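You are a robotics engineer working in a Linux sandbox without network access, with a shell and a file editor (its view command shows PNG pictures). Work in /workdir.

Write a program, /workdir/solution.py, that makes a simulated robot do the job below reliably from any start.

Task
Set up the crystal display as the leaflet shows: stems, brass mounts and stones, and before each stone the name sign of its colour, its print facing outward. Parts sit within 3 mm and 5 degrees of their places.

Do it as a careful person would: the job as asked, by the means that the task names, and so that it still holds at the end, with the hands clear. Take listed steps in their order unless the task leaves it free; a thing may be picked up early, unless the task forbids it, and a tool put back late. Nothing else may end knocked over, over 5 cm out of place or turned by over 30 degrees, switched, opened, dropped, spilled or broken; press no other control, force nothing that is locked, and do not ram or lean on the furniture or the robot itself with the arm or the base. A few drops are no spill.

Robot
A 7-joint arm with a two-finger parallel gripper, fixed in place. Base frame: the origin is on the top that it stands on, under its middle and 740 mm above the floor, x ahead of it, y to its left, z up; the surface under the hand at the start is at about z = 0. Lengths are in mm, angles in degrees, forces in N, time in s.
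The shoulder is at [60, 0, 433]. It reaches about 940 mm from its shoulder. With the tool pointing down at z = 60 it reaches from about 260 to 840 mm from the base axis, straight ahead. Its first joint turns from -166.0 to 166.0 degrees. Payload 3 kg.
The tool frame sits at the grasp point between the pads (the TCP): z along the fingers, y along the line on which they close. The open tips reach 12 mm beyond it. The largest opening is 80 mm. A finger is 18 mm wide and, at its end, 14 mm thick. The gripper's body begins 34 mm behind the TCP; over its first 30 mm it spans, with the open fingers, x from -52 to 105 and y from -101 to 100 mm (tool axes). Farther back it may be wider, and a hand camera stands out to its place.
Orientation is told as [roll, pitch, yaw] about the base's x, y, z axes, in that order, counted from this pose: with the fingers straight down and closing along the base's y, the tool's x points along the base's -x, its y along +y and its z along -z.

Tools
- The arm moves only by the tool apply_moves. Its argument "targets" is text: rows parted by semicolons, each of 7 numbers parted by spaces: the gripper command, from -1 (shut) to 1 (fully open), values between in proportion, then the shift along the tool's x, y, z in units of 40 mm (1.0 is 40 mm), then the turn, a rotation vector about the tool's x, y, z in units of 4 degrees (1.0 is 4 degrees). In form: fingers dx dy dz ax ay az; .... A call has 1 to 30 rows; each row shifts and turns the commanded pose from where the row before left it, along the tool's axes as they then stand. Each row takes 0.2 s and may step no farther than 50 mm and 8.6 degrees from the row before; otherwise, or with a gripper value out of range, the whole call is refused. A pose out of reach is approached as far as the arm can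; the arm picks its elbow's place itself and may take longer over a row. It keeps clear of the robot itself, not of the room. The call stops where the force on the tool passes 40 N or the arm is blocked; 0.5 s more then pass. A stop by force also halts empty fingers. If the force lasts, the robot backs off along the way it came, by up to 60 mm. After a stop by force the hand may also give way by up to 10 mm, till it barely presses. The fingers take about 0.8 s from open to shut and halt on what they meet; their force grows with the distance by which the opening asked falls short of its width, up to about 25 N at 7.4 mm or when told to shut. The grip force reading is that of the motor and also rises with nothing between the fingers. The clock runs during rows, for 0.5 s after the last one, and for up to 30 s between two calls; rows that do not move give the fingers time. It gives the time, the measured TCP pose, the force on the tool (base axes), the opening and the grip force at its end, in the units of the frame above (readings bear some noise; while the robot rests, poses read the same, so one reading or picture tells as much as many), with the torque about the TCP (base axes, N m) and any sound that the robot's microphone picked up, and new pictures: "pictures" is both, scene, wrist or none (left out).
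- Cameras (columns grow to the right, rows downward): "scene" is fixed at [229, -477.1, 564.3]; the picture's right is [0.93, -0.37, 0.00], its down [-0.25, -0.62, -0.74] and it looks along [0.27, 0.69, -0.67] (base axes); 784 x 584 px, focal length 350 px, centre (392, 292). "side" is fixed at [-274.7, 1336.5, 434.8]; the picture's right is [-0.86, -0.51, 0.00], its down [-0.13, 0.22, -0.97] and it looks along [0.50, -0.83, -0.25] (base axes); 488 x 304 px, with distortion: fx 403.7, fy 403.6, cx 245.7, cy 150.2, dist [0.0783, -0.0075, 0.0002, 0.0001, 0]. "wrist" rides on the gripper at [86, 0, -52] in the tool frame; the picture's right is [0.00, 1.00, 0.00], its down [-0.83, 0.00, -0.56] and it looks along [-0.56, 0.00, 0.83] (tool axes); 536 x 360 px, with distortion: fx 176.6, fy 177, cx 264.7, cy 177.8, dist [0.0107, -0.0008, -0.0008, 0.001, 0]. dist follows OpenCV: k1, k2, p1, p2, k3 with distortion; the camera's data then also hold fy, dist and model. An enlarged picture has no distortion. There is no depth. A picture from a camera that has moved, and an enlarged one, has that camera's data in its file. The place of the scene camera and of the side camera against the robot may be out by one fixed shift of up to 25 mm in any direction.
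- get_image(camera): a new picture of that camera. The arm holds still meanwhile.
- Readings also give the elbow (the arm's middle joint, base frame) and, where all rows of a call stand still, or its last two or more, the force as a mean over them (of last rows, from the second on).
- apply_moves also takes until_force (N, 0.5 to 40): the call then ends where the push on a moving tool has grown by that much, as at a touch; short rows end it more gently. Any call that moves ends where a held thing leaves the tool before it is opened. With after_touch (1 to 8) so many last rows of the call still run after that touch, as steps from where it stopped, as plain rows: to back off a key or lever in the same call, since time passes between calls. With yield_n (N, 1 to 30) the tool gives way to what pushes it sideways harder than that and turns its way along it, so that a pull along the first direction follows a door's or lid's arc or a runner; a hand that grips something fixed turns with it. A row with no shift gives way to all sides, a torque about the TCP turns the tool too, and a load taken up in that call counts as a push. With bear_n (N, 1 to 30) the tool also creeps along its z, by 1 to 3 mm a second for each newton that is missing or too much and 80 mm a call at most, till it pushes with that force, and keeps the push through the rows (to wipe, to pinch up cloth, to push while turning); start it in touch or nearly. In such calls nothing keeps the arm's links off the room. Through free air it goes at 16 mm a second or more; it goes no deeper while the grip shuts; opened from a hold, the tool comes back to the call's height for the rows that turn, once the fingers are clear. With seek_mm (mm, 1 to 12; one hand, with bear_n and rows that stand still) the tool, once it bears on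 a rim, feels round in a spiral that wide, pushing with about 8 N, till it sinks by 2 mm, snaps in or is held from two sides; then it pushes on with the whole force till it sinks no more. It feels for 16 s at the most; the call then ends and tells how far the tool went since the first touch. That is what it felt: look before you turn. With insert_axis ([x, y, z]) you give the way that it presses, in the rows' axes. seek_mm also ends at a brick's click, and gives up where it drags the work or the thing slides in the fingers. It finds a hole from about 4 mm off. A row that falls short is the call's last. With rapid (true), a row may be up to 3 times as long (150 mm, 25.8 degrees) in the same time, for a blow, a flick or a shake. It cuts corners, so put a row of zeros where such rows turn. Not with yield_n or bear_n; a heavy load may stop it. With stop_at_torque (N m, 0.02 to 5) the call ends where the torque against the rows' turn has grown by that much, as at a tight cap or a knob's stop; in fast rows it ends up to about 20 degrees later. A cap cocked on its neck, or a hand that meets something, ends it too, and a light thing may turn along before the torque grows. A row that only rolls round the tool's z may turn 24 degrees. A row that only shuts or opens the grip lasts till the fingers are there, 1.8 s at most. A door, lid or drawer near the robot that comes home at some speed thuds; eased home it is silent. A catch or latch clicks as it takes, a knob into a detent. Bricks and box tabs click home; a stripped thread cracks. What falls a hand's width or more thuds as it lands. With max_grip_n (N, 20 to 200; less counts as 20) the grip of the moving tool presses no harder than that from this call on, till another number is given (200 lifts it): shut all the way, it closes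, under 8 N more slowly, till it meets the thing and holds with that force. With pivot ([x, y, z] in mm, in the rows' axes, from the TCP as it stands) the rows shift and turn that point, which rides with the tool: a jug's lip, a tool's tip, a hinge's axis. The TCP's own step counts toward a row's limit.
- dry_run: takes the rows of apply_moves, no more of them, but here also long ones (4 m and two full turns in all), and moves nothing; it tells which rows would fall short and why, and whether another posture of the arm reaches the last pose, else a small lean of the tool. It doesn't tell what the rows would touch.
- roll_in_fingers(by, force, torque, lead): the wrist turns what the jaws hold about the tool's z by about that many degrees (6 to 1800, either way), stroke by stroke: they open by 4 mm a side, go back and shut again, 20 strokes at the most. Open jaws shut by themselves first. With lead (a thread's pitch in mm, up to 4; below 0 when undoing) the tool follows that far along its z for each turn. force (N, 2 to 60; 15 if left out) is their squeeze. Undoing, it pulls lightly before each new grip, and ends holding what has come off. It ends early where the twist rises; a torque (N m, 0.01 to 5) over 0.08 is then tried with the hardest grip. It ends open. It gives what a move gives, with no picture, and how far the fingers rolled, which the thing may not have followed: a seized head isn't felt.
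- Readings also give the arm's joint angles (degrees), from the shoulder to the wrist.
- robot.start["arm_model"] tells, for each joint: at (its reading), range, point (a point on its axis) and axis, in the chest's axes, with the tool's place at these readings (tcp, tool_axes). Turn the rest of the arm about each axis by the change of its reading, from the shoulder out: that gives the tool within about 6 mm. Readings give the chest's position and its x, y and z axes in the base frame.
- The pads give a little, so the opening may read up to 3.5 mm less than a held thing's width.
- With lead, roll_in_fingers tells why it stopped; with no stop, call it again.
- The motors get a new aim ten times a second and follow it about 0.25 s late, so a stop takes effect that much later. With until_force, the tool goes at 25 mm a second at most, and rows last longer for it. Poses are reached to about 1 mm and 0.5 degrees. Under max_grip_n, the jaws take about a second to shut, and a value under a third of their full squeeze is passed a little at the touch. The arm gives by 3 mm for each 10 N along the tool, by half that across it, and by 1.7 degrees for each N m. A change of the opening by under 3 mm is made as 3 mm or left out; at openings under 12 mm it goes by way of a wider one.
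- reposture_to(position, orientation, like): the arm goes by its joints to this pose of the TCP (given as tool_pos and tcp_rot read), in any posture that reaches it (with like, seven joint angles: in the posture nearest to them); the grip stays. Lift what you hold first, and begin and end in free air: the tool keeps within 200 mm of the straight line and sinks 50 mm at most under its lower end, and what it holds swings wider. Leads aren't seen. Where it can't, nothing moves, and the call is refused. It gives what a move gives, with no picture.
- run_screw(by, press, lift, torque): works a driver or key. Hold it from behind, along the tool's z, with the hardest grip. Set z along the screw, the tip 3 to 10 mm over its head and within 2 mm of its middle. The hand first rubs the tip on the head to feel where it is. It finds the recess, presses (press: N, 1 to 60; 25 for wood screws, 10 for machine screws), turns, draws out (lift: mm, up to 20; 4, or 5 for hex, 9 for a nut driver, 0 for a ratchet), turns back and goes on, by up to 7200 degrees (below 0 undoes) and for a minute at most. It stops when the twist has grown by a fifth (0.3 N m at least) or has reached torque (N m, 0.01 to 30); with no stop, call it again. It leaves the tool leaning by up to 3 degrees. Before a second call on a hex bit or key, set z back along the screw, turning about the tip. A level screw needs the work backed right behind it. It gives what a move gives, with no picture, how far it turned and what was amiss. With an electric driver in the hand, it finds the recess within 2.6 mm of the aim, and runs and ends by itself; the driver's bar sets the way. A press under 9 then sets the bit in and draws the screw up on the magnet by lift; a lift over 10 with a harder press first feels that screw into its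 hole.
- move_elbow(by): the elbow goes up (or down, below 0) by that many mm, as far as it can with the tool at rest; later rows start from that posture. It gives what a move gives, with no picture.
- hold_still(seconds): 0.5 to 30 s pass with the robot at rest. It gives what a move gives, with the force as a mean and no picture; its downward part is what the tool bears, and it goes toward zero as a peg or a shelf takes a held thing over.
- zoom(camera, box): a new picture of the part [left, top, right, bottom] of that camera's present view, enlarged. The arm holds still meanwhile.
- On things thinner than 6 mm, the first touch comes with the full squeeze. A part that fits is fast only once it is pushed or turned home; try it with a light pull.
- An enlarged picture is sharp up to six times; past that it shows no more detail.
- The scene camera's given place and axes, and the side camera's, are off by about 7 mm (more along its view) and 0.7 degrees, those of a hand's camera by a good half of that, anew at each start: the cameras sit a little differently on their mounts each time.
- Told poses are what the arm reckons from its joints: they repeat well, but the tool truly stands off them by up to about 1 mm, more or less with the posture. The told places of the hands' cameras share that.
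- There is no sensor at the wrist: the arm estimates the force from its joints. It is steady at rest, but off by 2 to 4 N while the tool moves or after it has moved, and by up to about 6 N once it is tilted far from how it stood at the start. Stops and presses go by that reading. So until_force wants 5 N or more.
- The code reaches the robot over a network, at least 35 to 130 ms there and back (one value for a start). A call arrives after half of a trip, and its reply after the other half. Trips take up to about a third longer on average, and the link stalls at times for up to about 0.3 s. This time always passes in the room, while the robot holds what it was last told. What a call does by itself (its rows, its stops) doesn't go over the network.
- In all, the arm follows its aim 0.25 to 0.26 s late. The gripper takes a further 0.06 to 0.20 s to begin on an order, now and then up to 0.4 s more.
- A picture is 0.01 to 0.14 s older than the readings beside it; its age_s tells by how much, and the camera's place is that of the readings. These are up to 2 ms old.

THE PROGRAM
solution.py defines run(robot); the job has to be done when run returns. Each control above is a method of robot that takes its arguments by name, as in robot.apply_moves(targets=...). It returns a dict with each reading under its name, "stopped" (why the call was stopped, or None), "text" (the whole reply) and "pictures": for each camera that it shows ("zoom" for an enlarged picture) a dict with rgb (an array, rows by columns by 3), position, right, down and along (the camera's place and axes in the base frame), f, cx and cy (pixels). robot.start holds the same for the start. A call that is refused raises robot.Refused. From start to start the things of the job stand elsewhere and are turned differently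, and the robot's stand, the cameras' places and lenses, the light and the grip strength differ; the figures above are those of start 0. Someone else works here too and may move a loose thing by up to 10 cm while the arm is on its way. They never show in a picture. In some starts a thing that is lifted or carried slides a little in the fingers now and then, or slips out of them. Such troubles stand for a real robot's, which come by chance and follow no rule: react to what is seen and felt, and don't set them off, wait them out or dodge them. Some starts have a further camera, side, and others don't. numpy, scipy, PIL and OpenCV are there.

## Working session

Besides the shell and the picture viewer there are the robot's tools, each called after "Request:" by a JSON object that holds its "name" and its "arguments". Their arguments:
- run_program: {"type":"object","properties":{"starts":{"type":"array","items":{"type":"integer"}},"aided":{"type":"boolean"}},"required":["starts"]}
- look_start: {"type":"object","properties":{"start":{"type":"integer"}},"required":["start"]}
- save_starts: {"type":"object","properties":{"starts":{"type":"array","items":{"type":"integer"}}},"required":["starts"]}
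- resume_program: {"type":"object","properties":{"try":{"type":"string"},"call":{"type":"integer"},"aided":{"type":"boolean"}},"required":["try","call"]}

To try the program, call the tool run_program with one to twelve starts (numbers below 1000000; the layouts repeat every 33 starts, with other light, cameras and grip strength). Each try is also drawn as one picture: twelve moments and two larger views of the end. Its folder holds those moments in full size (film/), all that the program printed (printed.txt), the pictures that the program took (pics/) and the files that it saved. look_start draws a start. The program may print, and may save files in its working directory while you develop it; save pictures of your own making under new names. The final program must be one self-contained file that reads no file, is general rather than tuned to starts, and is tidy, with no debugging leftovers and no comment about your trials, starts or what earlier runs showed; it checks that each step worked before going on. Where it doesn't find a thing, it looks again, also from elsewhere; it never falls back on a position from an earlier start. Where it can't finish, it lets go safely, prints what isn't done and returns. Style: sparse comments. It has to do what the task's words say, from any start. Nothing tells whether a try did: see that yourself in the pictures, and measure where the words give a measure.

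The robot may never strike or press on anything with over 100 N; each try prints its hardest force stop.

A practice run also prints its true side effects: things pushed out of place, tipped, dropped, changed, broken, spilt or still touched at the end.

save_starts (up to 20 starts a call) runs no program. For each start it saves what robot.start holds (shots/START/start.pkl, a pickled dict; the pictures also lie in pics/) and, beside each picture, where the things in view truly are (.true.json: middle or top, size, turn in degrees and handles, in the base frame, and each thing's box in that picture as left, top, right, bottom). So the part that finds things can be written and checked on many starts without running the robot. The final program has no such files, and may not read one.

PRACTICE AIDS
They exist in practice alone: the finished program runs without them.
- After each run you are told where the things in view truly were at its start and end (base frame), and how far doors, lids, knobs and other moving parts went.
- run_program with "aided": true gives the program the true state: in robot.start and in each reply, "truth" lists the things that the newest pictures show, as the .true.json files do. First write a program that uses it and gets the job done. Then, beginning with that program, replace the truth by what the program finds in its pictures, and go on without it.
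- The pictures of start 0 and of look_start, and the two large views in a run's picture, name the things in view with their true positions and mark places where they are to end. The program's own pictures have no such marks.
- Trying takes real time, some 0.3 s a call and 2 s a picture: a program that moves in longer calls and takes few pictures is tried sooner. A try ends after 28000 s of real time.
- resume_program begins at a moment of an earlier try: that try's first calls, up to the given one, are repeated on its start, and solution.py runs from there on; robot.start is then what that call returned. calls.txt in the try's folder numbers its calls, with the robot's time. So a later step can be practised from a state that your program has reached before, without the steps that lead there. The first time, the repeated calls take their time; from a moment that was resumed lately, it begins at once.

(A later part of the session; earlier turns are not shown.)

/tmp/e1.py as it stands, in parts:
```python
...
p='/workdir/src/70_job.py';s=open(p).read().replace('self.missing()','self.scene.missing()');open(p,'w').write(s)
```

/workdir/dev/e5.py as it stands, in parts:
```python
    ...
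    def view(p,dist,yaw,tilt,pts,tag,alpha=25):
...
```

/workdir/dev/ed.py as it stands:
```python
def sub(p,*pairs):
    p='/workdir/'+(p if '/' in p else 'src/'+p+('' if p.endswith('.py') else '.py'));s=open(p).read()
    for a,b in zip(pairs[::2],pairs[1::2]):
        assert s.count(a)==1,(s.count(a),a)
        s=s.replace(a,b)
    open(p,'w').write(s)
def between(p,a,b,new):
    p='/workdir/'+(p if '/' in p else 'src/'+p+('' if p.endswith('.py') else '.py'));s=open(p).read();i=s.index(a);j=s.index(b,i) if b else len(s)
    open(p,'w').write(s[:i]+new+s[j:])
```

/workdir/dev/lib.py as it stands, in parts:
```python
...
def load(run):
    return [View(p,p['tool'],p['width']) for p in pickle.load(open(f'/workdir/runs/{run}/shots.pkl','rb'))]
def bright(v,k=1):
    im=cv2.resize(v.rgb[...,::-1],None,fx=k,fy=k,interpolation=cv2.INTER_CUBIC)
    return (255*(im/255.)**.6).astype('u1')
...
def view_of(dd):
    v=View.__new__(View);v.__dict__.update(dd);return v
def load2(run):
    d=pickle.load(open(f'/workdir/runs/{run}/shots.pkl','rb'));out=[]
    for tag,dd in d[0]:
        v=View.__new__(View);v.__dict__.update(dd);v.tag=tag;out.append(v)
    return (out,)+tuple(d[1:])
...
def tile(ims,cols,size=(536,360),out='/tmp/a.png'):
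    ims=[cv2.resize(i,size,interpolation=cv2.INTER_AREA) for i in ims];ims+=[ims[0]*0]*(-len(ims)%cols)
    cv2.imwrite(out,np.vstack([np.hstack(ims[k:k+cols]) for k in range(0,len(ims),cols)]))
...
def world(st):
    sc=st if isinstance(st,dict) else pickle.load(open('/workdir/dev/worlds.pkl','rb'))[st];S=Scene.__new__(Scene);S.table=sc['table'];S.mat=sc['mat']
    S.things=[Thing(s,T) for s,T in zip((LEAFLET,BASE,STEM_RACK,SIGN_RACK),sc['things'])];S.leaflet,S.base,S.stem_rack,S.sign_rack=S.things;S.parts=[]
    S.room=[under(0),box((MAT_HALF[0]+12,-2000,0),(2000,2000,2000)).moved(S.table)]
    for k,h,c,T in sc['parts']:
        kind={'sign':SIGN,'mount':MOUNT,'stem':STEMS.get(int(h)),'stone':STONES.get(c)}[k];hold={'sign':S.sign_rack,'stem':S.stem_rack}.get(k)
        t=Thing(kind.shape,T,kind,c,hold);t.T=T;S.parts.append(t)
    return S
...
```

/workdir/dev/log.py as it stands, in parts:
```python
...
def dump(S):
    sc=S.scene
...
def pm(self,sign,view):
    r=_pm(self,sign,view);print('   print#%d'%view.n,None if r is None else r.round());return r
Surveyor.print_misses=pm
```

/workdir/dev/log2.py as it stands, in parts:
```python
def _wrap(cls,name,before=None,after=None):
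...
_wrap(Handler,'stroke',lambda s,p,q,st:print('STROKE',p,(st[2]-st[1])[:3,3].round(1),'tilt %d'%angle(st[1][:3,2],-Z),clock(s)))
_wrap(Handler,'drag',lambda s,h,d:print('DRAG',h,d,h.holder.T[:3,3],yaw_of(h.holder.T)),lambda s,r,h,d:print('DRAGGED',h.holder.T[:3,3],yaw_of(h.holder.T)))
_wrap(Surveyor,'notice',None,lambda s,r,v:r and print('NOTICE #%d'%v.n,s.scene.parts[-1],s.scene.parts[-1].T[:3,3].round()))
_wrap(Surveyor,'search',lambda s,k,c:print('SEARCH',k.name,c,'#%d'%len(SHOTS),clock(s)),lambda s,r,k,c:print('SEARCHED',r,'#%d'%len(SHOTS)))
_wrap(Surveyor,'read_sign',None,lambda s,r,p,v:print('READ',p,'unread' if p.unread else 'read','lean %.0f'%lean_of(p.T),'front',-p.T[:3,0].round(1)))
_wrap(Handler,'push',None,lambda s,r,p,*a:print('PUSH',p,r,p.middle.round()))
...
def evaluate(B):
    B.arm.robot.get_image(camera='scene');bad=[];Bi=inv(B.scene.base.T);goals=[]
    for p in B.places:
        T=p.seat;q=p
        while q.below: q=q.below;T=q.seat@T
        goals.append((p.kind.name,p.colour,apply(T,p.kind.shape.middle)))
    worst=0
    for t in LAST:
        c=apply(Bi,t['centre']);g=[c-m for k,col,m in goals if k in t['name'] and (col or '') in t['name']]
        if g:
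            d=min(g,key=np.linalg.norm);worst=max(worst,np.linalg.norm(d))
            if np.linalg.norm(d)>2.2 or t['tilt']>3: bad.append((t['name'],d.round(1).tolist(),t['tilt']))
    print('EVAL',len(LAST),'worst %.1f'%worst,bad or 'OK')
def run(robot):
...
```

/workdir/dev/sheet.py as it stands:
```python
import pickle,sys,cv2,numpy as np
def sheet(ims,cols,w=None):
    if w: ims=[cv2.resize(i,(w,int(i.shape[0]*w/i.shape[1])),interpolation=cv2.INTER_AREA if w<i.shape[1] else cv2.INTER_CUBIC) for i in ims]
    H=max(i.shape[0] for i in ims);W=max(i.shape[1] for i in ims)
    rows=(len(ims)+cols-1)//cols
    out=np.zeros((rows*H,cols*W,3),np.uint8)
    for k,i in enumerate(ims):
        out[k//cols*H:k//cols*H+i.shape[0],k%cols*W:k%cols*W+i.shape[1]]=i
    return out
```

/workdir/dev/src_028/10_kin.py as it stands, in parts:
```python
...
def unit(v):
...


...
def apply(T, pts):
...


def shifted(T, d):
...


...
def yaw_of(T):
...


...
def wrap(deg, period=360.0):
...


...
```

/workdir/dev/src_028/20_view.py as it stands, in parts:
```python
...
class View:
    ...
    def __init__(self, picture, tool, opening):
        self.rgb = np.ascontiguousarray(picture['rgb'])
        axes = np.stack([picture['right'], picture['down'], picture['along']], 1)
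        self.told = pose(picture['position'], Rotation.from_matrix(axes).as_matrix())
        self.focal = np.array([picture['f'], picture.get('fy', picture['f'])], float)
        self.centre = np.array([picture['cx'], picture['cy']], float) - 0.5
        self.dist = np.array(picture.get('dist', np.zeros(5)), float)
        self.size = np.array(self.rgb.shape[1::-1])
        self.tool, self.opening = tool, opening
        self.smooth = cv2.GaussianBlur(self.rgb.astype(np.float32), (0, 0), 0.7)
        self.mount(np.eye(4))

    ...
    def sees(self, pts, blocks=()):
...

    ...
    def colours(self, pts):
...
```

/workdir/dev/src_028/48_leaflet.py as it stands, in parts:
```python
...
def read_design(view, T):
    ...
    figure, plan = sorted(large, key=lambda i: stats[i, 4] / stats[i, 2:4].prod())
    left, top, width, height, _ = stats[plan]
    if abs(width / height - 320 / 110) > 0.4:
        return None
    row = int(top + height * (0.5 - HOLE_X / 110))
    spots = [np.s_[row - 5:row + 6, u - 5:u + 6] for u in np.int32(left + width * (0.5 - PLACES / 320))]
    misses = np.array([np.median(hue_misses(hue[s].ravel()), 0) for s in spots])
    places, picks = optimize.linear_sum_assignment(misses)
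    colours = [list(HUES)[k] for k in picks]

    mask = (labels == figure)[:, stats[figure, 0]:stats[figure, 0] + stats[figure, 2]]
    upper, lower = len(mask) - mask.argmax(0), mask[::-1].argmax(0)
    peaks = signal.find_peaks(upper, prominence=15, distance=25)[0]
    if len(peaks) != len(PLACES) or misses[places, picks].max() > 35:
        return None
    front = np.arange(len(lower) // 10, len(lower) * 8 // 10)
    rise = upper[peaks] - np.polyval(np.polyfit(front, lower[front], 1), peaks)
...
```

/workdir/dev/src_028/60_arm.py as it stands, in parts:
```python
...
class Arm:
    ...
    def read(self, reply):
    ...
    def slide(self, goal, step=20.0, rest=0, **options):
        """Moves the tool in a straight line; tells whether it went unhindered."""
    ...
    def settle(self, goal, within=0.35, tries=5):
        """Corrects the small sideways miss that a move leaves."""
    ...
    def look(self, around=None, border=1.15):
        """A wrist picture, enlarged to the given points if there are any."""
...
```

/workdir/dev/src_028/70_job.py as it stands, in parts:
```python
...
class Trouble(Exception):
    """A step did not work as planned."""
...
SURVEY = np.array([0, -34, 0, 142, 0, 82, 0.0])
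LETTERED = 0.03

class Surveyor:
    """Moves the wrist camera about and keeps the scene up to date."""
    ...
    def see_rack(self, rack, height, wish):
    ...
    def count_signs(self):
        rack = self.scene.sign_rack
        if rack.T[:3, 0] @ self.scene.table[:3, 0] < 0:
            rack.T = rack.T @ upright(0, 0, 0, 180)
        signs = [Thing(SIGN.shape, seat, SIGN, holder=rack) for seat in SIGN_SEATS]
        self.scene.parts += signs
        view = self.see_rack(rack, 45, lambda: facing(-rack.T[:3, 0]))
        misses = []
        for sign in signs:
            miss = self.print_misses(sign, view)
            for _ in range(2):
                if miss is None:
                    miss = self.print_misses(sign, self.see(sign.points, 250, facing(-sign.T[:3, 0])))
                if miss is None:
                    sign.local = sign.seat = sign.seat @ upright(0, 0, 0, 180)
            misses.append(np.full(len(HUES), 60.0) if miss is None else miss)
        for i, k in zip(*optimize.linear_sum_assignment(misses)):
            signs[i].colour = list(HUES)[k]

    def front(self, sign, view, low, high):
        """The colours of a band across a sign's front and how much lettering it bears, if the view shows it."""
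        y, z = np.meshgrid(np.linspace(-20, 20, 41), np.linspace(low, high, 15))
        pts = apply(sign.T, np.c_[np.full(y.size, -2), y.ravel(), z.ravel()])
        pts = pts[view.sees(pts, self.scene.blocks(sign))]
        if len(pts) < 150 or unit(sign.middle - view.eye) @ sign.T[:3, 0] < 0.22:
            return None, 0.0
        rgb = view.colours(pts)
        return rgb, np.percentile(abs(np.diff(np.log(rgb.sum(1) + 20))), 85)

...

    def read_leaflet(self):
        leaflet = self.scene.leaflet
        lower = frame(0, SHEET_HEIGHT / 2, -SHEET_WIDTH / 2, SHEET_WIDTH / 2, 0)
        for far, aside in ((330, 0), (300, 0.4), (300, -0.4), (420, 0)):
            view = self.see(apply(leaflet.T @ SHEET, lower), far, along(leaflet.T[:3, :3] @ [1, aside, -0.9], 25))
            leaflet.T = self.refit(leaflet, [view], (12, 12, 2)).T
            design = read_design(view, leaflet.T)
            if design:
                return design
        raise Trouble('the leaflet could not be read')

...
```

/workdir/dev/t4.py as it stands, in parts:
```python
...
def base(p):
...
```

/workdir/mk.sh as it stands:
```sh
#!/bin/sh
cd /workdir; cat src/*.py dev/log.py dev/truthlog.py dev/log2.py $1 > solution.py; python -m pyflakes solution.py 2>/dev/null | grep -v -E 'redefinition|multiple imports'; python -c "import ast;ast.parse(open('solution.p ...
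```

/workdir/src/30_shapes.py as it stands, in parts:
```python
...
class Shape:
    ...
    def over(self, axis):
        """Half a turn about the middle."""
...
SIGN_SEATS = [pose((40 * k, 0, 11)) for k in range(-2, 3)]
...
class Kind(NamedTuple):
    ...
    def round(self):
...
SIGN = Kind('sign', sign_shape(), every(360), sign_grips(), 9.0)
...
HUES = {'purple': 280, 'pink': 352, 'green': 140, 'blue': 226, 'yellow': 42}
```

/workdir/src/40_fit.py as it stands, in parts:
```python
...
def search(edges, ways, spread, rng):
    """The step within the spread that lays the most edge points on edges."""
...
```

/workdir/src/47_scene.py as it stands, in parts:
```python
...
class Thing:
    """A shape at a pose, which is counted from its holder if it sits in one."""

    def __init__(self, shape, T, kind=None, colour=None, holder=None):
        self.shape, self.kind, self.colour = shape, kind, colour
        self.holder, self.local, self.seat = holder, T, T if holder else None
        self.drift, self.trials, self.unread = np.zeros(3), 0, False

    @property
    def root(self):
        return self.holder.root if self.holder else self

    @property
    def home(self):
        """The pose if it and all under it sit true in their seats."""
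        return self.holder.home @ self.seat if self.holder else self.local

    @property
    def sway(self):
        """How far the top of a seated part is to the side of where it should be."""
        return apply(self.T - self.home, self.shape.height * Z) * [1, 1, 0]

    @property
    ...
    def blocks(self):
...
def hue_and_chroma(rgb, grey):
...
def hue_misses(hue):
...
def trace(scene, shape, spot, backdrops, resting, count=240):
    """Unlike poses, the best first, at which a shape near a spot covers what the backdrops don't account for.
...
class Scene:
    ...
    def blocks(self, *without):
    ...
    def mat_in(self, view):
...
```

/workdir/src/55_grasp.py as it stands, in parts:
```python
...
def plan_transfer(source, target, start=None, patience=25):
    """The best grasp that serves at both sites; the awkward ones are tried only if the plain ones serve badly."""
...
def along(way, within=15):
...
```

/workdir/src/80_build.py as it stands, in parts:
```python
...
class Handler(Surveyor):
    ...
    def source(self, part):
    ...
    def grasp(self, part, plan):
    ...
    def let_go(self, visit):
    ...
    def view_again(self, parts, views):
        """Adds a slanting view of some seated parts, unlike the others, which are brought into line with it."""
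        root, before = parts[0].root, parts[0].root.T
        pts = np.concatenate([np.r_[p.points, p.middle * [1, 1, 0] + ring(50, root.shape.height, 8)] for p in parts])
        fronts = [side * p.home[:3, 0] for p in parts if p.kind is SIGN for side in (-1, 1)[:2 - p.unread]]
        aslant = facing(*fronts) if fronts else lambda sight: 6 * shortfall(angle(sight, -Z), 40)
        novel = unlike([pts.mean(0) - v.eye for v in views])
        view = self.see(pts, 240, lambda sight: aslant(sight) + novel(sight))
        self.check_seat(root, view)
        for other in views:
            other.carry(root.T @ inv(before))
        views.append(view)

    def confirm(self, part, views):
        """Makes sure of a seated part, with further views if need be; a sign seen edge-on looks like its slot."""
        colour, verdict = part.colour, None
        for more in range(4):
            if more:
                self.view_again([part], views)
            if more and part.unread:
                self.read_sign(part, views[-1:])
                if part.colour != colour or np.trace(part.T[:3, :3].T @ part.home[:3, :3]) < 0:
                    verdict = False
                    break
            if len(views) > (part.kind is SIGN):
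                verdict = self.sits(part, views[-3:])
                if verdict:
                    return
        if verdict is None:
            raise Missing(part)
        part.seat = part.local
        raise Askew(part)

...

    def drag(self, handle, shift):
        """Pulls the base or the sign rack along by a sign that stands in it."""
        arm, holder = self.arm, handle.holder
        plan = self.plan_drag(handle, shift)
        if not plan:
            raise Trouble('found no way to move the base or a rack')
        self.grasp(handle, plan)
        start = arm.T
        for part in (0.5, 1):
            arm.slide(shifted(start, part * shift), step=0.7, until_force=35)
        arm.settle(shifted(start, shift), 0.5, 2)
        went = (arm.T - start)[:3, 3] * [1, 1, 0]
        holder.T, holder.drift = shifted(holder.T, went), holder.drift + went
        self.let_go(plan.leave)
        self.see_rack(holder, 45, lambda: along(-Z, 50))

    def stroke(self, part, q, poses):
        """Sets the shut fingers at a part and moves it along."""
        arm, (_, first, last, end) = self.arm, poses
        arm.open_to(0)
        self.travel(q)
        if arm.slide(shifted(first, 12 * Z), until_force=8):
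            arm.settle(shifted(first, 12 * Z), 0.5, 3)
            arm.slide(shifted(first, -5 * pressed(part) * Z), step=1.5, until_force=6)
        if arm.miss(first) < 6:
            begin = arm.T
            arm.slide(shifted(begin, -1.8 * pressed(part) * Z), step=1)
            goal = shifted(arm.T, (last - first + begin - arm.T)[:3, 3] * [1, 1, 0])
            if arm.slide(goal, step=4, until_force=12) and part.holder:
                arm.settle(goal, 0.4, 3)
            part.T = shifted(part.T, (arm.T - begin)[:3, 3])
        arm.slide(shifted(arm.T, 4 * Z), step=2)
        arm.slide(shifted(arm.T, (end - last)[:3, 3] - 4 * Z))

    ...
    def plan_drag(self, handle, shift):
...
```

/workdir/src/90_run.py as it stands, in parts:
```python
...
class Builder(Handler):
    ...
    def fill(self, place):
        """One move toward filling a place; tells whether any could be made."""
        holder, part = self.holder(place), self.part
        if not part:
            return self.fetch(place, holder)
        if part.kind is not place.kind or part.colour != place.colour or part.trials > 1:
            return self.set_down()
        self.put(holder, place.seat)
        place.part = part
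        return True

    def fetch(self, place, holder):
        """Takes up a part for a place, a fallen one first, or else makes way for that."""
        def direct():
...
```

View /tmp/a.png

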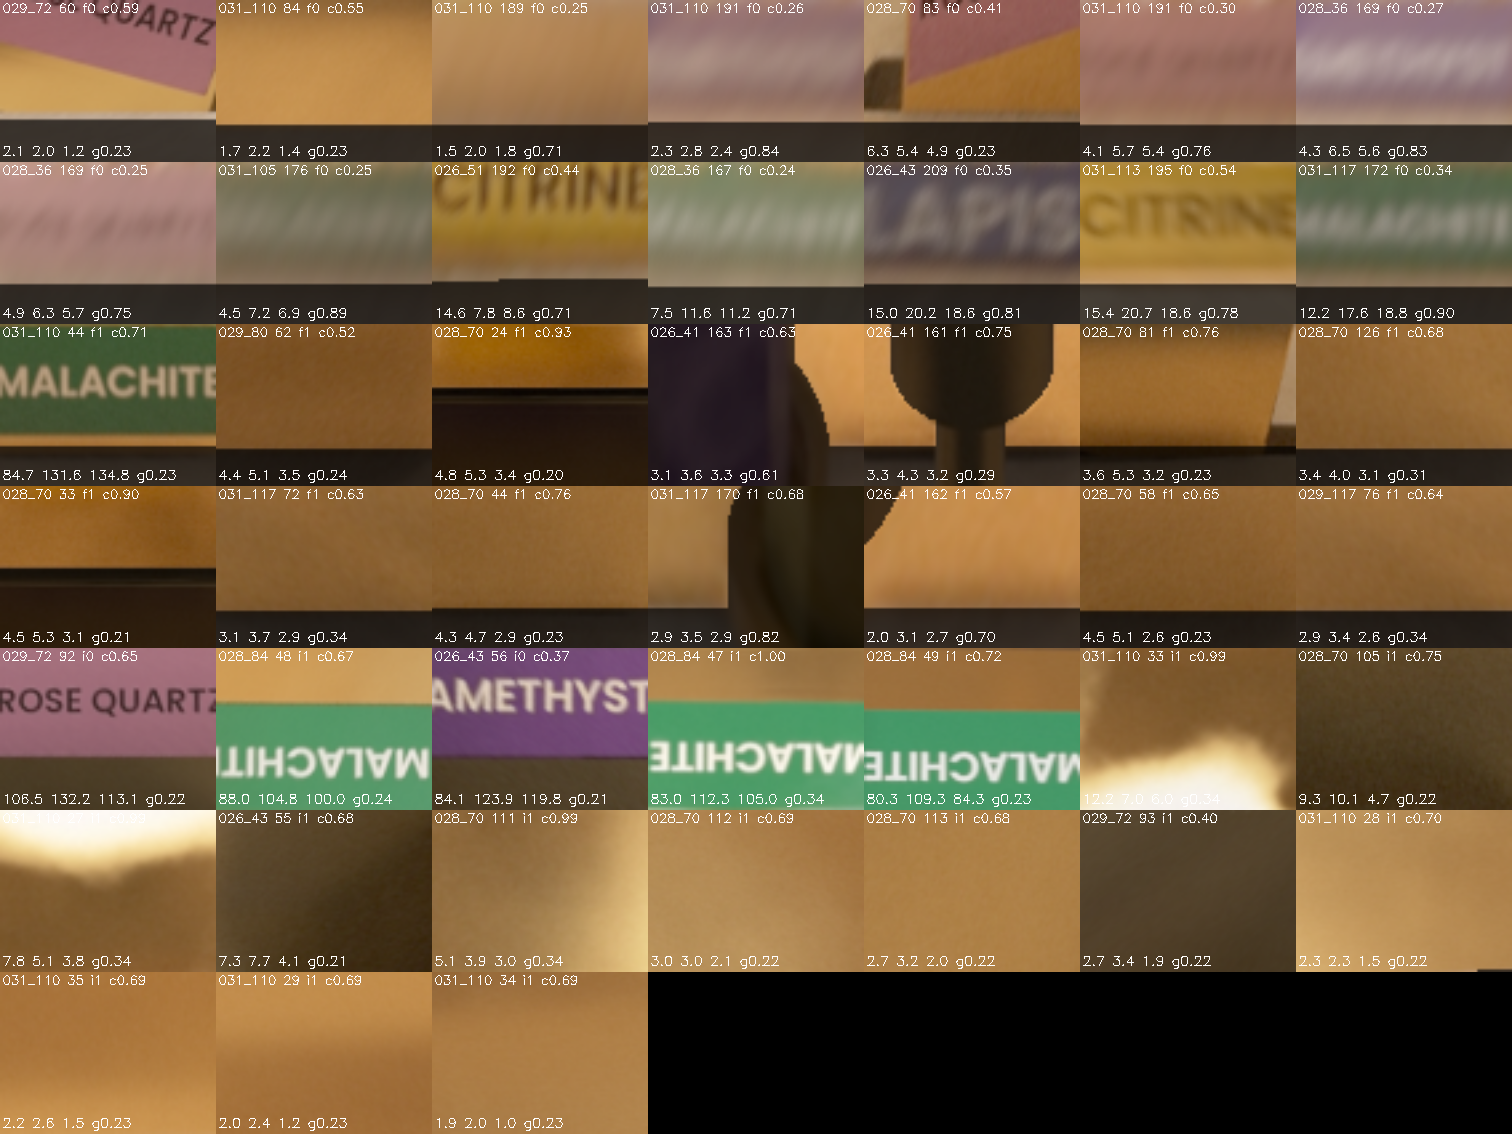

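```bash
cd /workdir/dev && cat > t62.py <<'EOF'
from lib import *
B=pickle.load(open('/tmp/bands.pkl','rb'))
zs=np.linspace(2,32,61)
def meas(b,lo,hi,step,order,pc,flip=False):
    rows=(zs>=lo)&(zs<=hi);rgb=b['rgb'].astype(float);seen=b['seen']
    if flip: rgb,seen=rgb[::-1],seen[::-1]
    L=np.log(rgb.sum(-1)+40)[rows][:,::step];s=seen[rows][:,::step]
    return np.percentile(abs(np.diff(L[s],order)),pc) if s.mean()>.25 else np.nan
skip={('029_start72',60),('031_start110',84),('031_start110',189),('028_start70',83),('031_start110',44)}
F=[b for b in B if b['src']=='fit' and b['side']==0 and (b['run'],b['n']) not in skip]
K=[b for b in B if b['side']==1 and (b['run'],b['n']) not in skip and not (b['run']=='028_start84' and b['src']=='ident')]
for band in ((19.5,24.5),(14,28)):
  for v in ((2,1,85),(3,2,80),(3,2,70),(4,2,80)):
    f=np.array([meas(b,*band,*v) for b in F if b['grain']<.45]);g=np.array([meas(b,*band,*v) for b in F if b['grain']>=.45]);k=np.array([meas(b,*band,*v,fl) for b in K for fl in (0,1)[:1+(b['src']=='ident')]])
    print(band,v,'near fronts',len(f),np.sort(f)[:4],'far',np.nanpercentile(g,[10,50]),'backs',-np.sort(-k)[:5])
EOF
python t62.py
```

```text
(19.5, 24.5) (2, 1, 85) near fronts 99 [0.25 0.26 0.34 0.36] far [0.04 0.25] backs [0.11 0.1  0.07 0.07 0.06]
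(19.5, 24.5) (3, 2, 80) near fronts 99 [0.43 0.51 0.55 0.59] far [0.08 0.53] backs [0.17 0.13 0.11 0.1  0.1 ]
(19.5, 24.5) (3, 2, 70) near fronts 99 [0.34 0.36 0.46 0.48] far [0.07 0.41] backs [0.09 0.08 0.07 0.07 0.07]
(19.5, 24.5) (4, 2, 80) near fronts 99 [0.32 0.38 0.48 0.52] far [0.1  0.55] backs [0.17 0.16 0.15 0.14 0.11]
(14, 28) (2, 1, 85) near fronts 99 [0.15 0.18 0.18 0.19] far [0.03 0.17] backs [0.11 0.09 0.07 0.07 0.06]
(14, 28) (3, 2, 80) near fronts 99 [0.25 0.26 0.31 0.31] far [0.06 0.31] backs [0.25 0.12 0.12 0.11 0.1 ]
(14, 28) (3, 2, 70) near fronts 99 [0.11 0.13 0.13 0.13] far [0.05 0.2 ] backs [0.1  0.1  0.08 0.07 0.06]
(14, 28) (4, 2, 80) near fronts 99 [0.2  0.21 0.23 0.29] far [0.07 0.34] backs [0.28 0.14 0.14 0.13 0.11]
```

```bash
cd /workdir && cp -r src dev/src_031 && cat > /tmp/e.py <<'EOF'
import sys; sys.path.insert(0,'/workdir/dev')
from ed import *
sub('70_job', "LETTERED = 0.03", "LETTERED = 0.2",
"""            misses.append(np.full(len(HUES), 60.0) if miss is None else miss)
""", """            sign.unread = miss is None
            misses.append(np.full(len(HUES), 60.0) if sign.unread else miss)
""")
between('70_job', "    def front(self, sign, view, low, high):", "    def read_leaflet(self):", '''    def band(self, sign, view, low, high):
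        """The colours of a band across a sign's front, if the view shows it."""
        y, z = np.meshgrid(np.linspace(-19.5, 19.5, 27), np.linspace(low, high, 15))
        pts = apply(sign.T, np.c_[np.full(y.size, -2), y.ravel(), z.ravel()])
        pts = pts[view.sees(pts, self.scene.blocks(sign))]
        return view.colours(pts) if len(pts) > 100 and unit(sign.middle - view.eye) @ sign.T[:3, 0] > 0.22 else None

    def lettering(self, sign, view):
        """How strongly light and dark alternate where a sign's name should be."""
        bands = [self.band(sign, view, z, z + 5) for z in (17, 19.5, 22)]
        ripples = [abs(np.diff(np.log(rgb.sum(1) + 40), 2)) for rgb in bands if rgb is not None]
        return max((np.percentile(ripple, 70) for ripple in ripples), default=0.0)

    def print_misses(self, sign, view):
        """How far the hue of a sign's front is from each colour, or None if no print shows."""
        rgb = self.band(sign, view, 14, 28)
        if rgb is None:
            return None
        hue, chroma = hue_and_chroma(rgb, self.scene.mat)
        misses = np.median(hue_misses(hue[chroma >= np.median(chroma)]), 0)
        return misses if misses[:-1].min() < 20 or self.lettering(sign, view) > LETTERED else None

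    def read_sign(self, sign, views):
        """Turns a sign's pose over to where the views show its name; an unread one is taken to face away."""
        readings = []
        for T in [sign.T] + [sign.T @ SIGN.shape.over(axis) for axis in (Z, X, Y)]:
            sign.T = T
            readings.append(max(((self.lettering(sign, v), v, T) for v in views), key=lambda r: r[0]))
        lettering, view, sign.T = max(readings, key=lambda r: r[0])
        misses = self.print_misses(sign, view)
        if lettering > LETTERED and misses is not None:
            others = [p.colour for p in self.scene.parts if p.kind is SIGN and p is not sign]
            sign.colour = min((miss, c) for miss, c in zip(misses, HUES) if c not in others)[1]
            sign.unread = False
        else:
            sign.T = min(readings if sign.unread else readings[:1], key=lambda r: r[0])[2]

''')
sub('80_build', "side * p.home[:3, 0] for p in parts", "side * p.T[:3, 0] for p in parts",
"""            if more and part.unread:
                self.read_sign(part, views[-1:])
                if part.colour != colour or np.trace(part.T[:3, :3].T @ part.home[:3, :3]) < 0:
                    verdict = False
                    break
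""", """            if more and part.kind is SIGN:
                self.read_sign(part, views[-1:])
                turned = np.trace(part.T[:3, :3].T @ part.home[:3, :3]) < 0
                if part.unread and (turned or more == 1):
                    continue
                if turned or part.colour != colour:
                    verdict = False
                    break
""")
between('80_build', "    def drag(self, handle, shift):", "    def stroke(self, part, q, poses):", '''    def nudge(self, visit, shift, force):
        """Moves a gripped part sideways in its seat and lets go; tells how far the hand went."""
        arm, start = self.arm, self.arm.T
        for share in (0.5, 1):
            arm.slide(shifted(start, share * shift), step=0.7, until_force=force)
        arm.settle(shifted(start, shift), 0.5, 2)
        went = (arm.T - start)[:3, 3] * [1, 1, 0]
        self.let_go(visit)
        return went

    def centre(self, stone):
        """Takes up the play if it has left a stone to one side of its place."""
        here = self.source(stone)
        plan = np.linalg.norm(stone.offset) > 1.9 and plan_transfer(here, here, self.arm.q)
        if plan:
            held = self.grasp(stone, plan)
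            stone.T = self.arm.T @ held
            self.nudge(plan.take, -0.8 * stone.offset, 8)
            self.confirm(stone, [self.arm.look(stone.points, 1.6)])

    def drag(self, handle, shift):
        """Pulls the base or the sign rack along by a sign that stands in it."""
        holder, plan = handle.holder, self.plan_drag(handle, shift)
        if not plan:
            raise Trouble('found no way to move the base or a rack')
        self.grasp(handle, plan)
        went = self.nudge(plan.leave, shift, 35)
        holder.T, holder.drift = shifted(holder.T, went), holder.drift + went
        self.see_rack(holder, 45, lambda: along(-Z, 50))

''')
sub('47_scene', '''    @property
    def fallen(self):''', '''    @property
    def offset(self):
        """How far its middle is."""
        return apply(self.T - self.home, self.shape.middle) * [1, 1, 0]

    @property
    def fallen(self):''')
sub('90_run', """        place.part = part
        return True
""", """        place.part = part
        if part.kind.name == 'stone':
            self.centre(part)
        return True
""")
sub('dev/log2.py', "if np.linalg.norm(d)>2.2 or t['tilt']>3:", "if np.linalg.norm(d)>2.4 or t['tilt']>3 or ('sign' in t['name'] and abs(wrap(t['yaw']+90-yaw_of(B.scene.base.T)))>4):",
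"    print('EVAL',", "    print('FINAL',[(t['name'],t['centre'],t['yaw'],t['tilt']) for t in LAST])\n    print('EVAL',",
"_wrap(Handler,'drag',", "_wrap(Handler,'nudge',None,lambda s,r,v,d,f:print('SHOVE',d.round(1),'went',r.round(1)))\n_wrap(Handler,'drag',",
"lambda s,r,p,v:print('READ',", "lambda s,r,p,v:print('READ' if len(v)>1 or p.unread else '  read',")
print('ok')
EOF
python /tmp/e.py && cat > dev/t63.py <<'EOF'
from lib import *
import re
# replay of the rack reading
for d in sorted(sum([glob.glob('/workdir/runs/%s_*'%r) for r in ('026','028','029','031')],[])):
    run=d.split('/')[-1];V,err,sc,F=load2(run)[:4]
    n=int(re.search(r'print#(\d+)',open(d+'/printed.txt').read())[1])
    S=Surveyor.__new__(Surveyor);S.scene=world(dict(sc,parts=[]));rack=S.scene.sign_rack
    f=[f for f in F if f[0]==n and f[2]=='SIGN_RACK'][0];rack.T=f[4]
    signs=[Thing(SIGN.shape,seat,SIGN,holder=rack) for seat in SIGN_SEATS];S.scene.parts+=signs
    print(run,[ '%.2f %s'%(S.lettering(s,V[n]),(lambda m:None if m is None else list(HUES)[m.argmin()])(S.print_misses(s,V[n]))) for s in signs])
EOF
cd dev && python t63.py
```

```text
ok
026_start37 ['0.08 None', '0.24 yellow', '0.32 pink', '0.56 purple', '0.20 pink']
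026_start41 ['0.55 green', '0.52 yellow', '0.49 purple', '0.68 blue', '0.16 pink']
026_start42 ['0.61 green', '0.87 yellow', '0.69 purple', '0.87 blue', '0.30 pink']
026_start43 ['0.73 green', '0.95 yellow', '0.70 pink', '0.81 purple', '0.34 pink']
026_start48 ['0.72 green', '0.58 yellow', '0.59 purple', '0.74 blue', '0.21 pink']
026_start51 ['0.67 green', '0.92 yellow', '0.70 purple', '0.85 blue', '0.35 pink']
028_start36 ['0.68 green', '0.81 yellow', '0.59 purple', '0.76 blue', '0.20 pink']
028_start70 ['0.08 None', '0.28 yellow', '0.32 pink', '0.65 yellow', '0.24 pink']
028_start84 ['0.61 green', '0.83 yellow', '0.63 purple', '0.83 blue', '0.26 pink']
029_start103 ['0.09 None', '0.29 yellow', '0.36 pink', '0.70 purple', '0.24 pink']
029_start117 ['0.49 green', '0.67 yellow', '0.54 purple', '0.73 blue', '0.22 pink']
029_start66 ['0.53 green', '0.58 yellow', '0.54 purple', '0.73 blue', '0.26 pink']
029_start71 ['0.88 green', '0.90 yellow', '0.66 purple', '0.82 blue', '0.27 pink']
029_start72 ['0.89 green', '0.98 yellow', '0.67 purple', '0.89 blue', '0.35 pink']
029_start80 ['0.77 green', '0.82 yellow', '0.92 purple', '1.03 blue', '0.37 pink']
031_start101 ['0.78 green', '0.65 yellow', '0.64 purple', '0.84 blue', '0.34 pink']
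031_start103 ['0.09 None', '0.31 yellow', '0.34 pink', '0.66 purple', '0.24 pink']
031_start105 ['0.43 green', '0.48 yellow', '0.39 purple', '0.55 purple', '0.12 pink']
031_start110 ['0.38 green', '0.49 yellow', '0.38 pink', '0.52 yellow', '0.11 pink']
031_start113 ['0.55 green', '0.69 yellow', '0.69 purple', '0.83 blue', '0.32 pink']
031_start117 ['0.50 green', '0.70 yellow', '0.53 purple', '0.74 blue', '0.23 pink']
```

```bash
cd /workdir/dev && cat > t63.py <<'EOF'
from lib import *
import re
out=[]
for d in sorted(glob.glob('/workdir/runs/0*/shots.pkl')):
    run=d.split('/')[-2]
    try:
        V,err,sc,F=load2(run)[:4];ns=[int(x) for x in re.findall(r'print#(\d+)',open(d.replace('shots.pkl','printed.txt')).read())];n=ns[0]
        f=[f for f in F if f[0]==n and f[2]=='SIGN_RACK'][0]
    except Exception as e: continue
    out.append((run,dict(sc,parts=[]),f[4],[V[k].__dict__ for k in sorted(set(k for k in ns if k<n+4))]))
pickle.dump(out,open('racks.pkl','wb'));print(len(out))
EOF
python t63.py; cat > t64.py <<'EOF'
from lib import *
ims=[]
for run,sc,T,vs in pickle.load(open('racks.pkl','rb')):
    S=Surveyor.__new__(Surveyor);S.scene=world(sc);rack=S.scene.sign_rack;rack.T=T;vs=[view_of(v) for v in vs]
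    signs=[Thing(SIGN.shape,seat,SIGN,holder=rack) for seat in SIGN_SEATS];S.scene.parts+=signs
    M=np.array([next((m for m in (S.print_misses(s,v) for v in vs) if m is not None),np.full(5,60.)) for s in signs])
    true=[list(HUES).index(c) for c in ('green','yellow','purple','blue','pink')]
    costs=sorted((M[range(5),p].sum(),p) for p in itertools.permutations(range(5)) if list(p)!=true)
    print(run,'margin %.0f'%(costs[0][0]-M[range(5),true].sum()),M[range(5),true].round(),sc['mat'].round(),S.scene.mat_in(vs[0]).round())
    if costs[0][0]-M[range(5),true].sum()<60: ims.append(bright(vs[0]))
if ims: tile(ims[:6],3)
EOF
python t64.py
```

```text
48
010_start14 margin 74 [12.  2. 13. 12. 11.] [46. 42. 39.] [50. 45. 41.]
010_start7 margin 84 [22.  2.  9. 11.  6.] [53. 52. 49.] [45. 43. 40.]
011_start0 margin 67 [36.  4. 31. 23. 12.] [35. 32. 31.] [40. 38. 37.]
011_start3 margin 65 [31.  5. 35. 26. 12.] [69. 68. 66.] [49. 48. 47.]
011_start4 margin 41 [78.  5. 33. 26. 14.] [46. 42. 40.] [44. 40. 38.]
011_start5 margin 67 [29.  4. 30. 26. 12.] [53. 45. 43.] [40. 34. 32.]
011_start6 margin 55 [39.  6. 36. 30. 14.] [51. 46. 44.] [34. 30. 29.]
011_start8 margin 65 [31.  4. 23. 28. 10.] [43. 38. 35.] [39. 35. 32.]
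011_start9 margin 78 [23.  1.  1. 15.  1.] [68. 62. 64.] [58. 54. 57.]
012_start10 margin 55 [33.  4. 31. 36. 13.] [64. 60. 57.] [47. 43. 41.]
012_start11 margin 74 [22.  3.  7. 18.  5.] [58. 52. 49.] [47. 42. 40.]
012_start12 margin 83 [14.  2.  4. 12.  2.] [57. 56. 55.] [43. 41. 40.]
012_start13 margin 65 [56.  3. 17. 26. 12.] [53. 47. 45.] [39. 34. 33.]
012_start15 margin 58 [26.  5. 25. 29. 14.] [83. 79. 77.] [74. 71. 69.]
012_start16 margin 75 [32.  6. 16. 13.  7.] [40. 37. 35.] [47. 43. 41.]
012_start17 margin 78 [21.  2.  5. 15.  5.] [52. 45. 43.] [41. 35. 33.]
012_start18 margin 69 [34.  4. 27. 22. 12.] [64. 60. 56.] [43. 40. 37.]
015_start0 margin 66 [36.  5. 31. 25. 12.] [37. 34. 33.] [39. 36. 35.]
015_start1 margin 72 [14.  5. 20. 12.  9.] [47. 44. 43.] [45. 41. 40.]
015_start19 margin 52 [36.  5. 36. 38. 12.] [55. 51. 49.] [40. 37. 37.]
015_start2 margin 70 [31.  4. 17. 21.  9.] [67. 62. 59.] [46. 43. 41.]
017_start11 margin 74 [22.  3.  8. 18.  5.] [60. 54. 51.] [48. 43. 40.]
017_start3 margin 65 [31.  5. 34. 26. 12.] [73. 71. 69.] [55. 54. 52.]
026_start37 margin 47 [60.  4. 40. 38. 11.] [62. 54. 48.] [53. 46. 42.]
026_start41 margin 64 [20.  2. 11. 24.  6.] [66. 57. 53.] [56. 47. 44.]
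026_start42 margin 72 [36.  3. 13. 19.  7.] [62. 55. 52.] [54. 48. 44.]
026_start43 margin 44 [38.  5. 41. 42. 16.] [45. 42. 41.] [39. 37. 37.]
026_start48 margin 64 [ 9.  0.  4. 18.  3.] [56. 54. 54.] [45. 44. 44.]
026_start51 margin 62 [42.  5. 35. 28. 12.] [67. 64. 61.] [51. 48. 46.]
027_start36 margin 60 [24.  4. 21. 33. 13.] [62. 59. 56.] [46. 43. 40.]
027_start70 margin -41 [ 60.   7.  62. 155.  14.] [42. 38. 35.] [42. 37. 35.]
028_start36 margin 58 [25.  4. 21. 34. 13.] [62. 59. 56.] [42. 39. 36.]
028_start70 margin -35 [ 60.   7.  62. 150.  14.] [42. 38. 35.] [41. 37. 35.]
028_start84 margin 68 [37.  4. 28. 26. 11.] [53. 51. 51.] [41. 39. 39.]
029_start103 margin 38 [60.  6. 54. 44. 13.] [47. 40. 35.] [47. 41. 37.]
029_start117 margin 67 [29.  4. 10. 22.  4.] [55. 51. 50.] [43. 40. 41.]
029_start66 margin 59 [35.  4. 26. 30. 10.] [48. 42. 40.] [51. 45. 42.]
029_start71 margin 65 [27.  4. 25. 27. 12.] [53. 50. 47.] [41. 38. 35.]
029_start72 margin 75 [14.  2.  7. 17.  6.] [55. 50. 48.] [42. 39. 38.]
029_start80 margin 70 [20.  3. 23. 18. 12.] [54. 49. 47.] [44. 39. 38.]
030_start103 margin 36 [60.  6. 55. 45. 13.] [47. 40. 35.] [47. 41. 36.]
030_start72 margin 69 [18.  2.  6. 19.  6.] [55. 50. 48.] [44. 40. 40.]
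031_start101 margin 54 [43.  4. 26. 34. 14.] [56. 51. 46.] [37. 32. 29.]
031_start103 margin 37 [60.  6. 54. 43. 13.] [47. 40. 35.] [47. 41. 37.]
031_start105 margin 47 [34.  3. 21. 43. 11.] [50. 44. 41.] [36. 31. 29.]
031_start110 margin 0 [ 37.   5.  40. 159.  13.] [58. 51. 46.] [46. 41. 37.]
031_start113 margin 66 [31.  5. 33. 24. 12.] [60. 55. 52.] [55. 50. 47.]
031_start117 margin 65 [29.  4. 11. 23.  4.] [55. 51. 50.] [38. 36. 37.]
```

View /tmp/a.png

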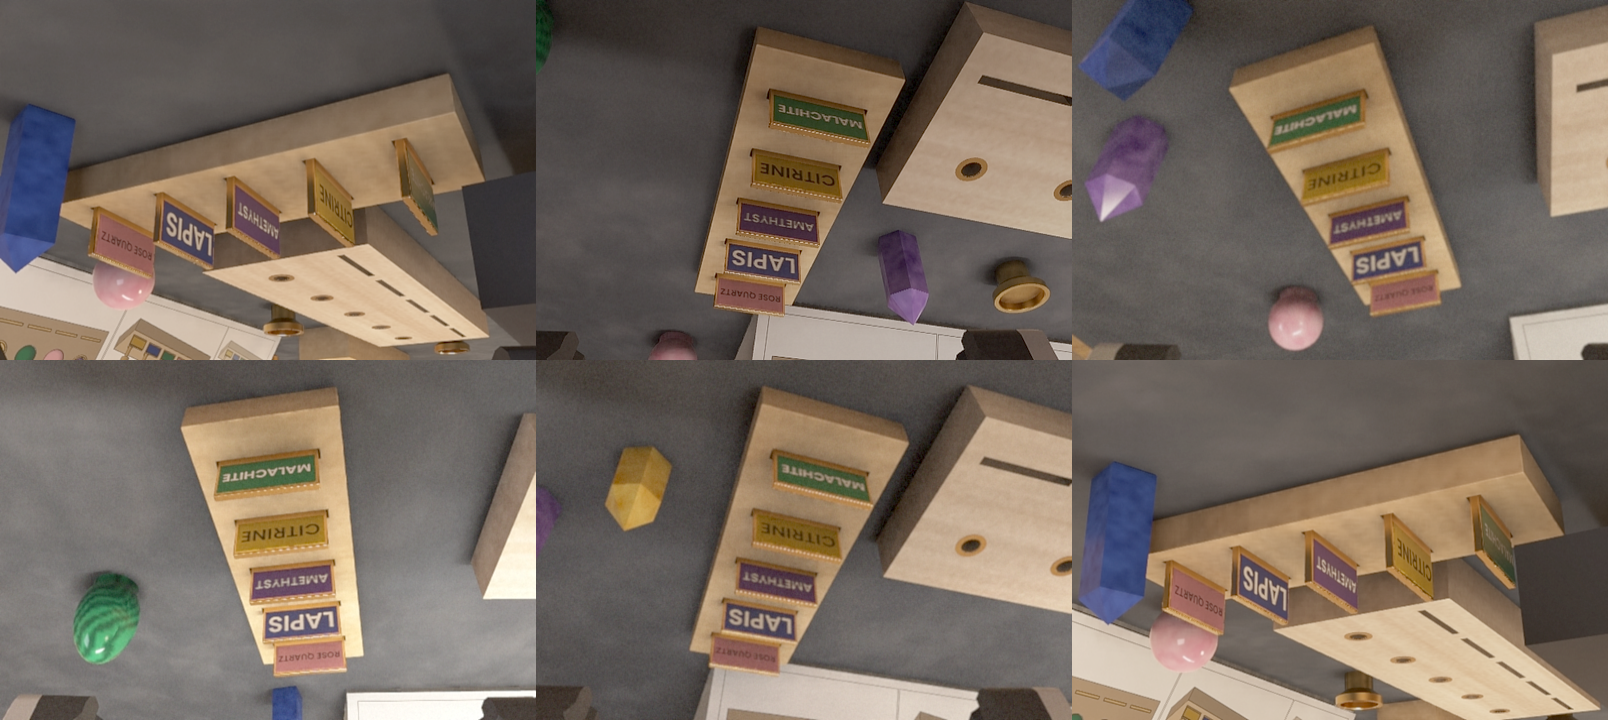

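```bash
cd /workdir/dev && cat > t65.py <<'EOF'
from lib import *
A=[]
for run,sc,T,vs in pickle.load(open('racks.pkl','rb')):
    S=Surveyor.__new__(Surveyor);S.scene=world(sc);rack=S.scene.sign_rack;rack.T=T;vs=[view_of(v) for v in vs]
    signs=[Thing(SIGN.shape,seat,SIGN,holder=rack) for seat in SIGN_SEATS];S.scene.parts+=signs
    row=[]
    for s in signs:
        rgb=S.band(s,vs[0],14,30)
        if rgb is None: row.append([np.nan]*3);continue
        l=np.log((rgb+6)/(sc['mat']+6));l-=l.mean(1,keepdims=True);row.append(np.median(l,0))
    A.append(row)
A=np.array(A);names=('green','yellow','purple','blue','pink')
P=np.nanmedian(A,0);print(P);print(np.nanstd(A,0))
im=np.full((700,900,3),30,'u1');cols=[(0,200,0),(0,220,220),(220,0,160),(255,80,0),(180,150,255)]
pt=lambda l:(int(450+(l[0]-l[2])*220),int(350-l[1]*700))
for a in A:
    for l,c in zip(a,cols):
        if np.isfinite(l[0]): cv2.circle(im,pt(l),3,c,-1)
zs=np.linspace(2,32,61);rows=(zs>=14)&(zs<=30)
for b in pickle.load(open('/tmp/bands.pkl','rb')):
    s=b['seen'][rows]
    if s.mean()>.25 and b['src']=='fit':
        l=np.log((b['rgb'][rows][s].astype(float)+6)/(b['mat']+6));l=np.median(l-l.mean(1,keepdims=True),0);cv2.circle(im,pt(l),2,(90,90,90) if b['side'] else (255,255,255))
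cv2.drawMarker(im,pt([0,0,0]),(255,255,255));cv2.imwrite('/tmp/a.png',im)
EOF
python t65.py
```

```text
[[ 0.    0.31 -0.24]
 [ 0.68  0.3  -0.97]
 [ 0.16 -0.25  0.07]
 [ 0.05 -0.06 -0.  ]
 [ 0.4  -0.18 -0.22]]
[[0.1  0.07 0.06]
 [0.06 0.05 0.11]
 [0.03 0.05 0.07]
 [0.04 0.02 0.06]
 [0.02 0.01 0.03]]
```

View /tmp/a.png

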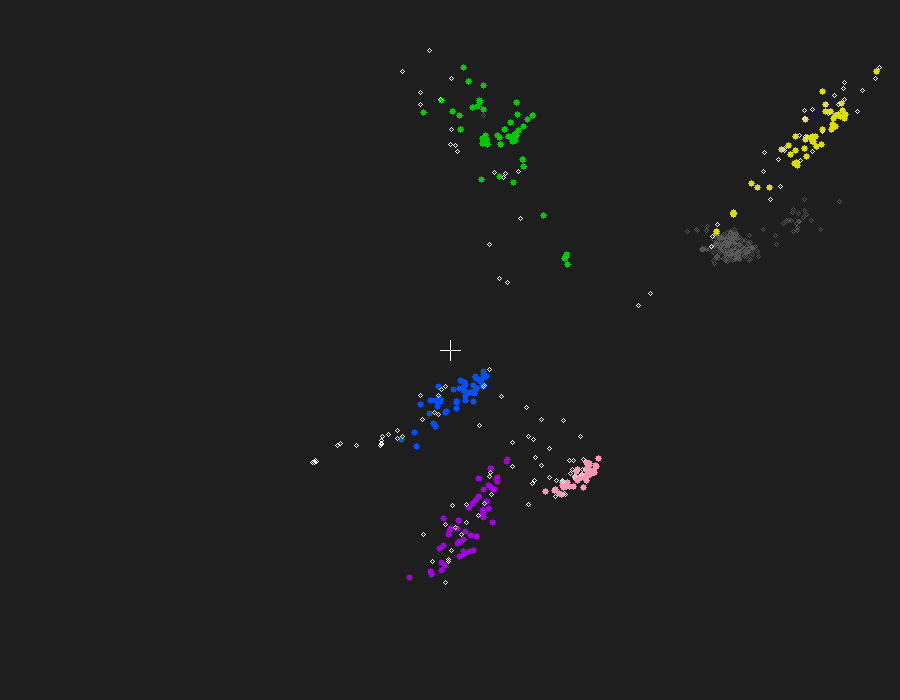

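```bash
cd /workdir && cat > /tmp/e.py <<'EOF'
import sys; sys.path.insert(0,'/workdir/dev')
from ed import *
between('70_job', "    def print_misses(self, sign, view):", "    def read_sign(self", '''    def print_misses(self, sign, view):
        """How far the ground colour of a sign's front is from that of each print, or None if no print shows."""
        rgb = self.band(sign, view, 14, 30)
        if rgb is None:
            return None
        r, g, b = np.log((rgb + 6) / (self.scene.mat + 6)).T
        misses = ((np.median([r - b, 2 * g - r - b], 1) - list(TINTS.values())) ** 2).sum(1)
        return misses if misses[:-1].min() < 0.08 or self.lettering(sign, view) > LETTERED else None

''')
sub('70_job', "np.full(len(HUES), 60.0)", "np.zeros(len(TINTS))", "list(HUES)[k]", "list(TINTS)[k]", "zip(misses, HUES)", "zip(misses, TINTS)")
open('src/30_shapes.py','a').write("""# How warm and how green each sign's print is against the grey mat; brass is like the last.
TINTS = {'purple': (0.1, -0.75), 'pink': (0.55, -0.5), 'green': (0.2, 0.85), 'blue': (-0.1, -0.25),
         'yellow': (1.5, 0.8)}
""")
sub('dev/log.py',"else r.round());return r","else r.round(2));return r")
sub('dev/t64.py',"np.full(5,60.)","np.zeros(5)","for s in signs])\n","for s in signs])*100\n",",sc['mat'].round(),S.scene.mat_in(vs[0]).round())",",end='; ')")
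print('ok')
EOF
python /tmp/e.py; cd dev; python t64.py; cat ../src/48_leaflet.py
```

```text
ok
010_start14 margin 54 [9. 2. 1. 1. 0.]; 010_start7 margin 53 [ 5. 14.  0.  0.  1.]; 011_start0 margin 50 [1. 1. 1. 5. 1.]; 011_start3 margin 42 [1. 4. 4. 7. 1.]; 011_start4 margin 46 [27.  2.  4.  9.  1.]; 011_start5 margin 48 [3. 9. 2. 6. 1.]; 011_start6 margin 55 [4. 1. 1. 5. 1.]; 011_start8 margin 43 [1. 3. 4. 4. 0.]; 011_start9 margin 48 [2. 5. 2. 0. 2.]; 012_start10 margin 41 [ 2. 11.  6.  8.  1.]; 012_start11 margin 53 [1. 3. 0. 1. 1.]; 012_start12 margin 55 [4. 2. 3. 1. 1.]; 012_start13 margin 47 [11.  0.  1.  5.  0.]; 012_start15 margin 46 [0. 2. 2. 5. 1.]; 012_start16 margin 46 [4. 1. 1. 0. 1.]; 012_start17 margin 55 [ 1. 10.  1.  0.  1.]; 012_start18 margin 42 [1. 8. 3. 5. 1.]; 015_start0 margin 52 [1. 1. 1. 5. 1.]; 015_start1 margin 56 [4. 8. 1. 3. 1.]; 015_start19 margin 41 [1. 3. 5. 9. 1.]; 015_start2 margin 54 [0. 3. 0. 2. 0.]; 017_start11 margin 52 [0. 4. 0. 1. 1.]; 017_start3 margin 41 [1. 3. 4. 7. 1.]; 026_start37 margin 47 [0. 2. 1. 4. 0.]; 026_start41 margin 61 [ 3. 11.  2.  1.  1.]; 026_start42 margin 66 [0. 3. 4. 0. 1.]; 026_start43 margin 54 [6. 0. 1. 3. 2.]; 026_start48 margin 72 [11. 13. 13.  0.  2.]; 026_start51 margin 56 [2. 1. 0. 2. 1.]; 027_start36 margin 65 [ 4. 12.  1.  3.  1.]; 027_start70 margin 32 [ 0. 17. 11.  8.  1.]; 028_start36 margin 65 [ 5. 12.  1.  3.  1.]; 028_start70 margin 32 [ 0. 17. 10.  7.  1.]; 028_start84 margin 60 [ 2. 12.  1.  3.  0.]; 029_start103 margin 39 [0. 9. 6. 7. 1.]; 029_start117 margin 62 [ 0. 10.  4.  0.  2.]; 029_start66 margin 57 [0. 6. 0. 2. 0.]; 029_start71 margin 66 [ 8. 13.  1.  2.  1.]; 029_start72 margin 63 [9. 0. 7. 3. 1.]; 029_start80 margin 67 [14. 34.  2.  0.  1.]; 030_start103 margin 39 [0. 9. 5. 7. 1.];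 030_start72 margin 64 [6. 1. 7. 1. 1.]; 031_start101 margin 67 [3. 1. 1. 3. 0.]; 031_start103 margin 39 [0. 9. 6. 7. 1.]; 031_start105 margin 58 [1. 9. 0. 4. 0.]; 031_start110 margin 48 [ 1. 13.  2.  9.  1.]; 031_start113 margin 58 [ 3. 12.  0.  4.  1.]; 031_start117 margin 64 [ 0. 11.  5.  0.  2.]; 

# ---------------------------------------------------------------- reading the leaflet

def read_design(view, T):
    """Colour and stem length for each place, from the leaflet's view from above and its finished display."""
    pts = level_grid(T @ SHEET, (4, SHEET_HEIGHT / 2 - 12), (6 - SHEET_WIDTH / 2, SHEET_WIDTH / 2 - 6), 0, 0.5)
    pts = pts[::-1, ::-1]
    rgb = view.colours(pts)
    paper = cv2.blur(cv2.dilate(cv2.blur(rgb, (9, 9)), np.ones((121, 61))), (61, 61))
    hue, chroma = hue_and_chroma(rgb, paper)
    ink = view.sees(pts) & ((chroma > 0.25) | (rgb.sum(-1) < 0.6 * paper.sum(-1)))
    ink = ndimage.binary_opening(ndimage.binary_fill_holes(ndimage.binary_opening(ink, np.ones((4, 4)))))
    count, labels, stats, _ = cv2.connectedComponentsWithStats(np.uint8(ink))
    large = 1 + np.argsort(-stats[1:, cv2.CC_STAT_AREA])[:2]
    if count < 3:
        return None
    figure, plan = sorted(large, key=lambda i: stats[i, 4] / stats[i, 2:4].prod())
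    left, top, width, height, _ = stats[plan]
    if abs(width / height - 320 / 110) > 0.4:
        return None
    row = int(top + height * (0.5 - HOLE_X / 110))
    spots = [np.s_[row - 5:row + 6, u - 5:u + 6] for u in np.int32(left + width * (0.5 - PLACES / 320))]
    misses = np.array([np.median(hue_misses(hue[s].ravel()), 0) for s in spots])
    places, picks = optimize.linear_sum_assignment(misses)
    colours = [list(HUES)[k] for k in picks]

    mask = (labels == figure)[:, stats[figure, 0]:stats[figure, 0] + stats[figure, 2]]
    upper, lower = len(mask) - mask.argmax(0), mask[::-1].argmax(0)
    peaks = signal.find_peaks(upper, prominence=15, distance=25)[0]
    if len(peaks) != len(PLACES) or misses[places, picks].max() > 35:
        return None
    front = np.arange(len(lower) // 10, len(lower) * 8 // 10)
    rise = upper[peaks] - np.polyval(np.polyfit(front, lower[front], 1), peaks)
    stones = np.array([STONES[c].shape.height for c in colours])
    match, lengths = max((np.corrcoef(rise, stones + n)[0, 1], n) for n in itertools.permutations(STEM_LENGTHS))
    return list(zip(colours, lengths)) if match > 0.97 else None
```

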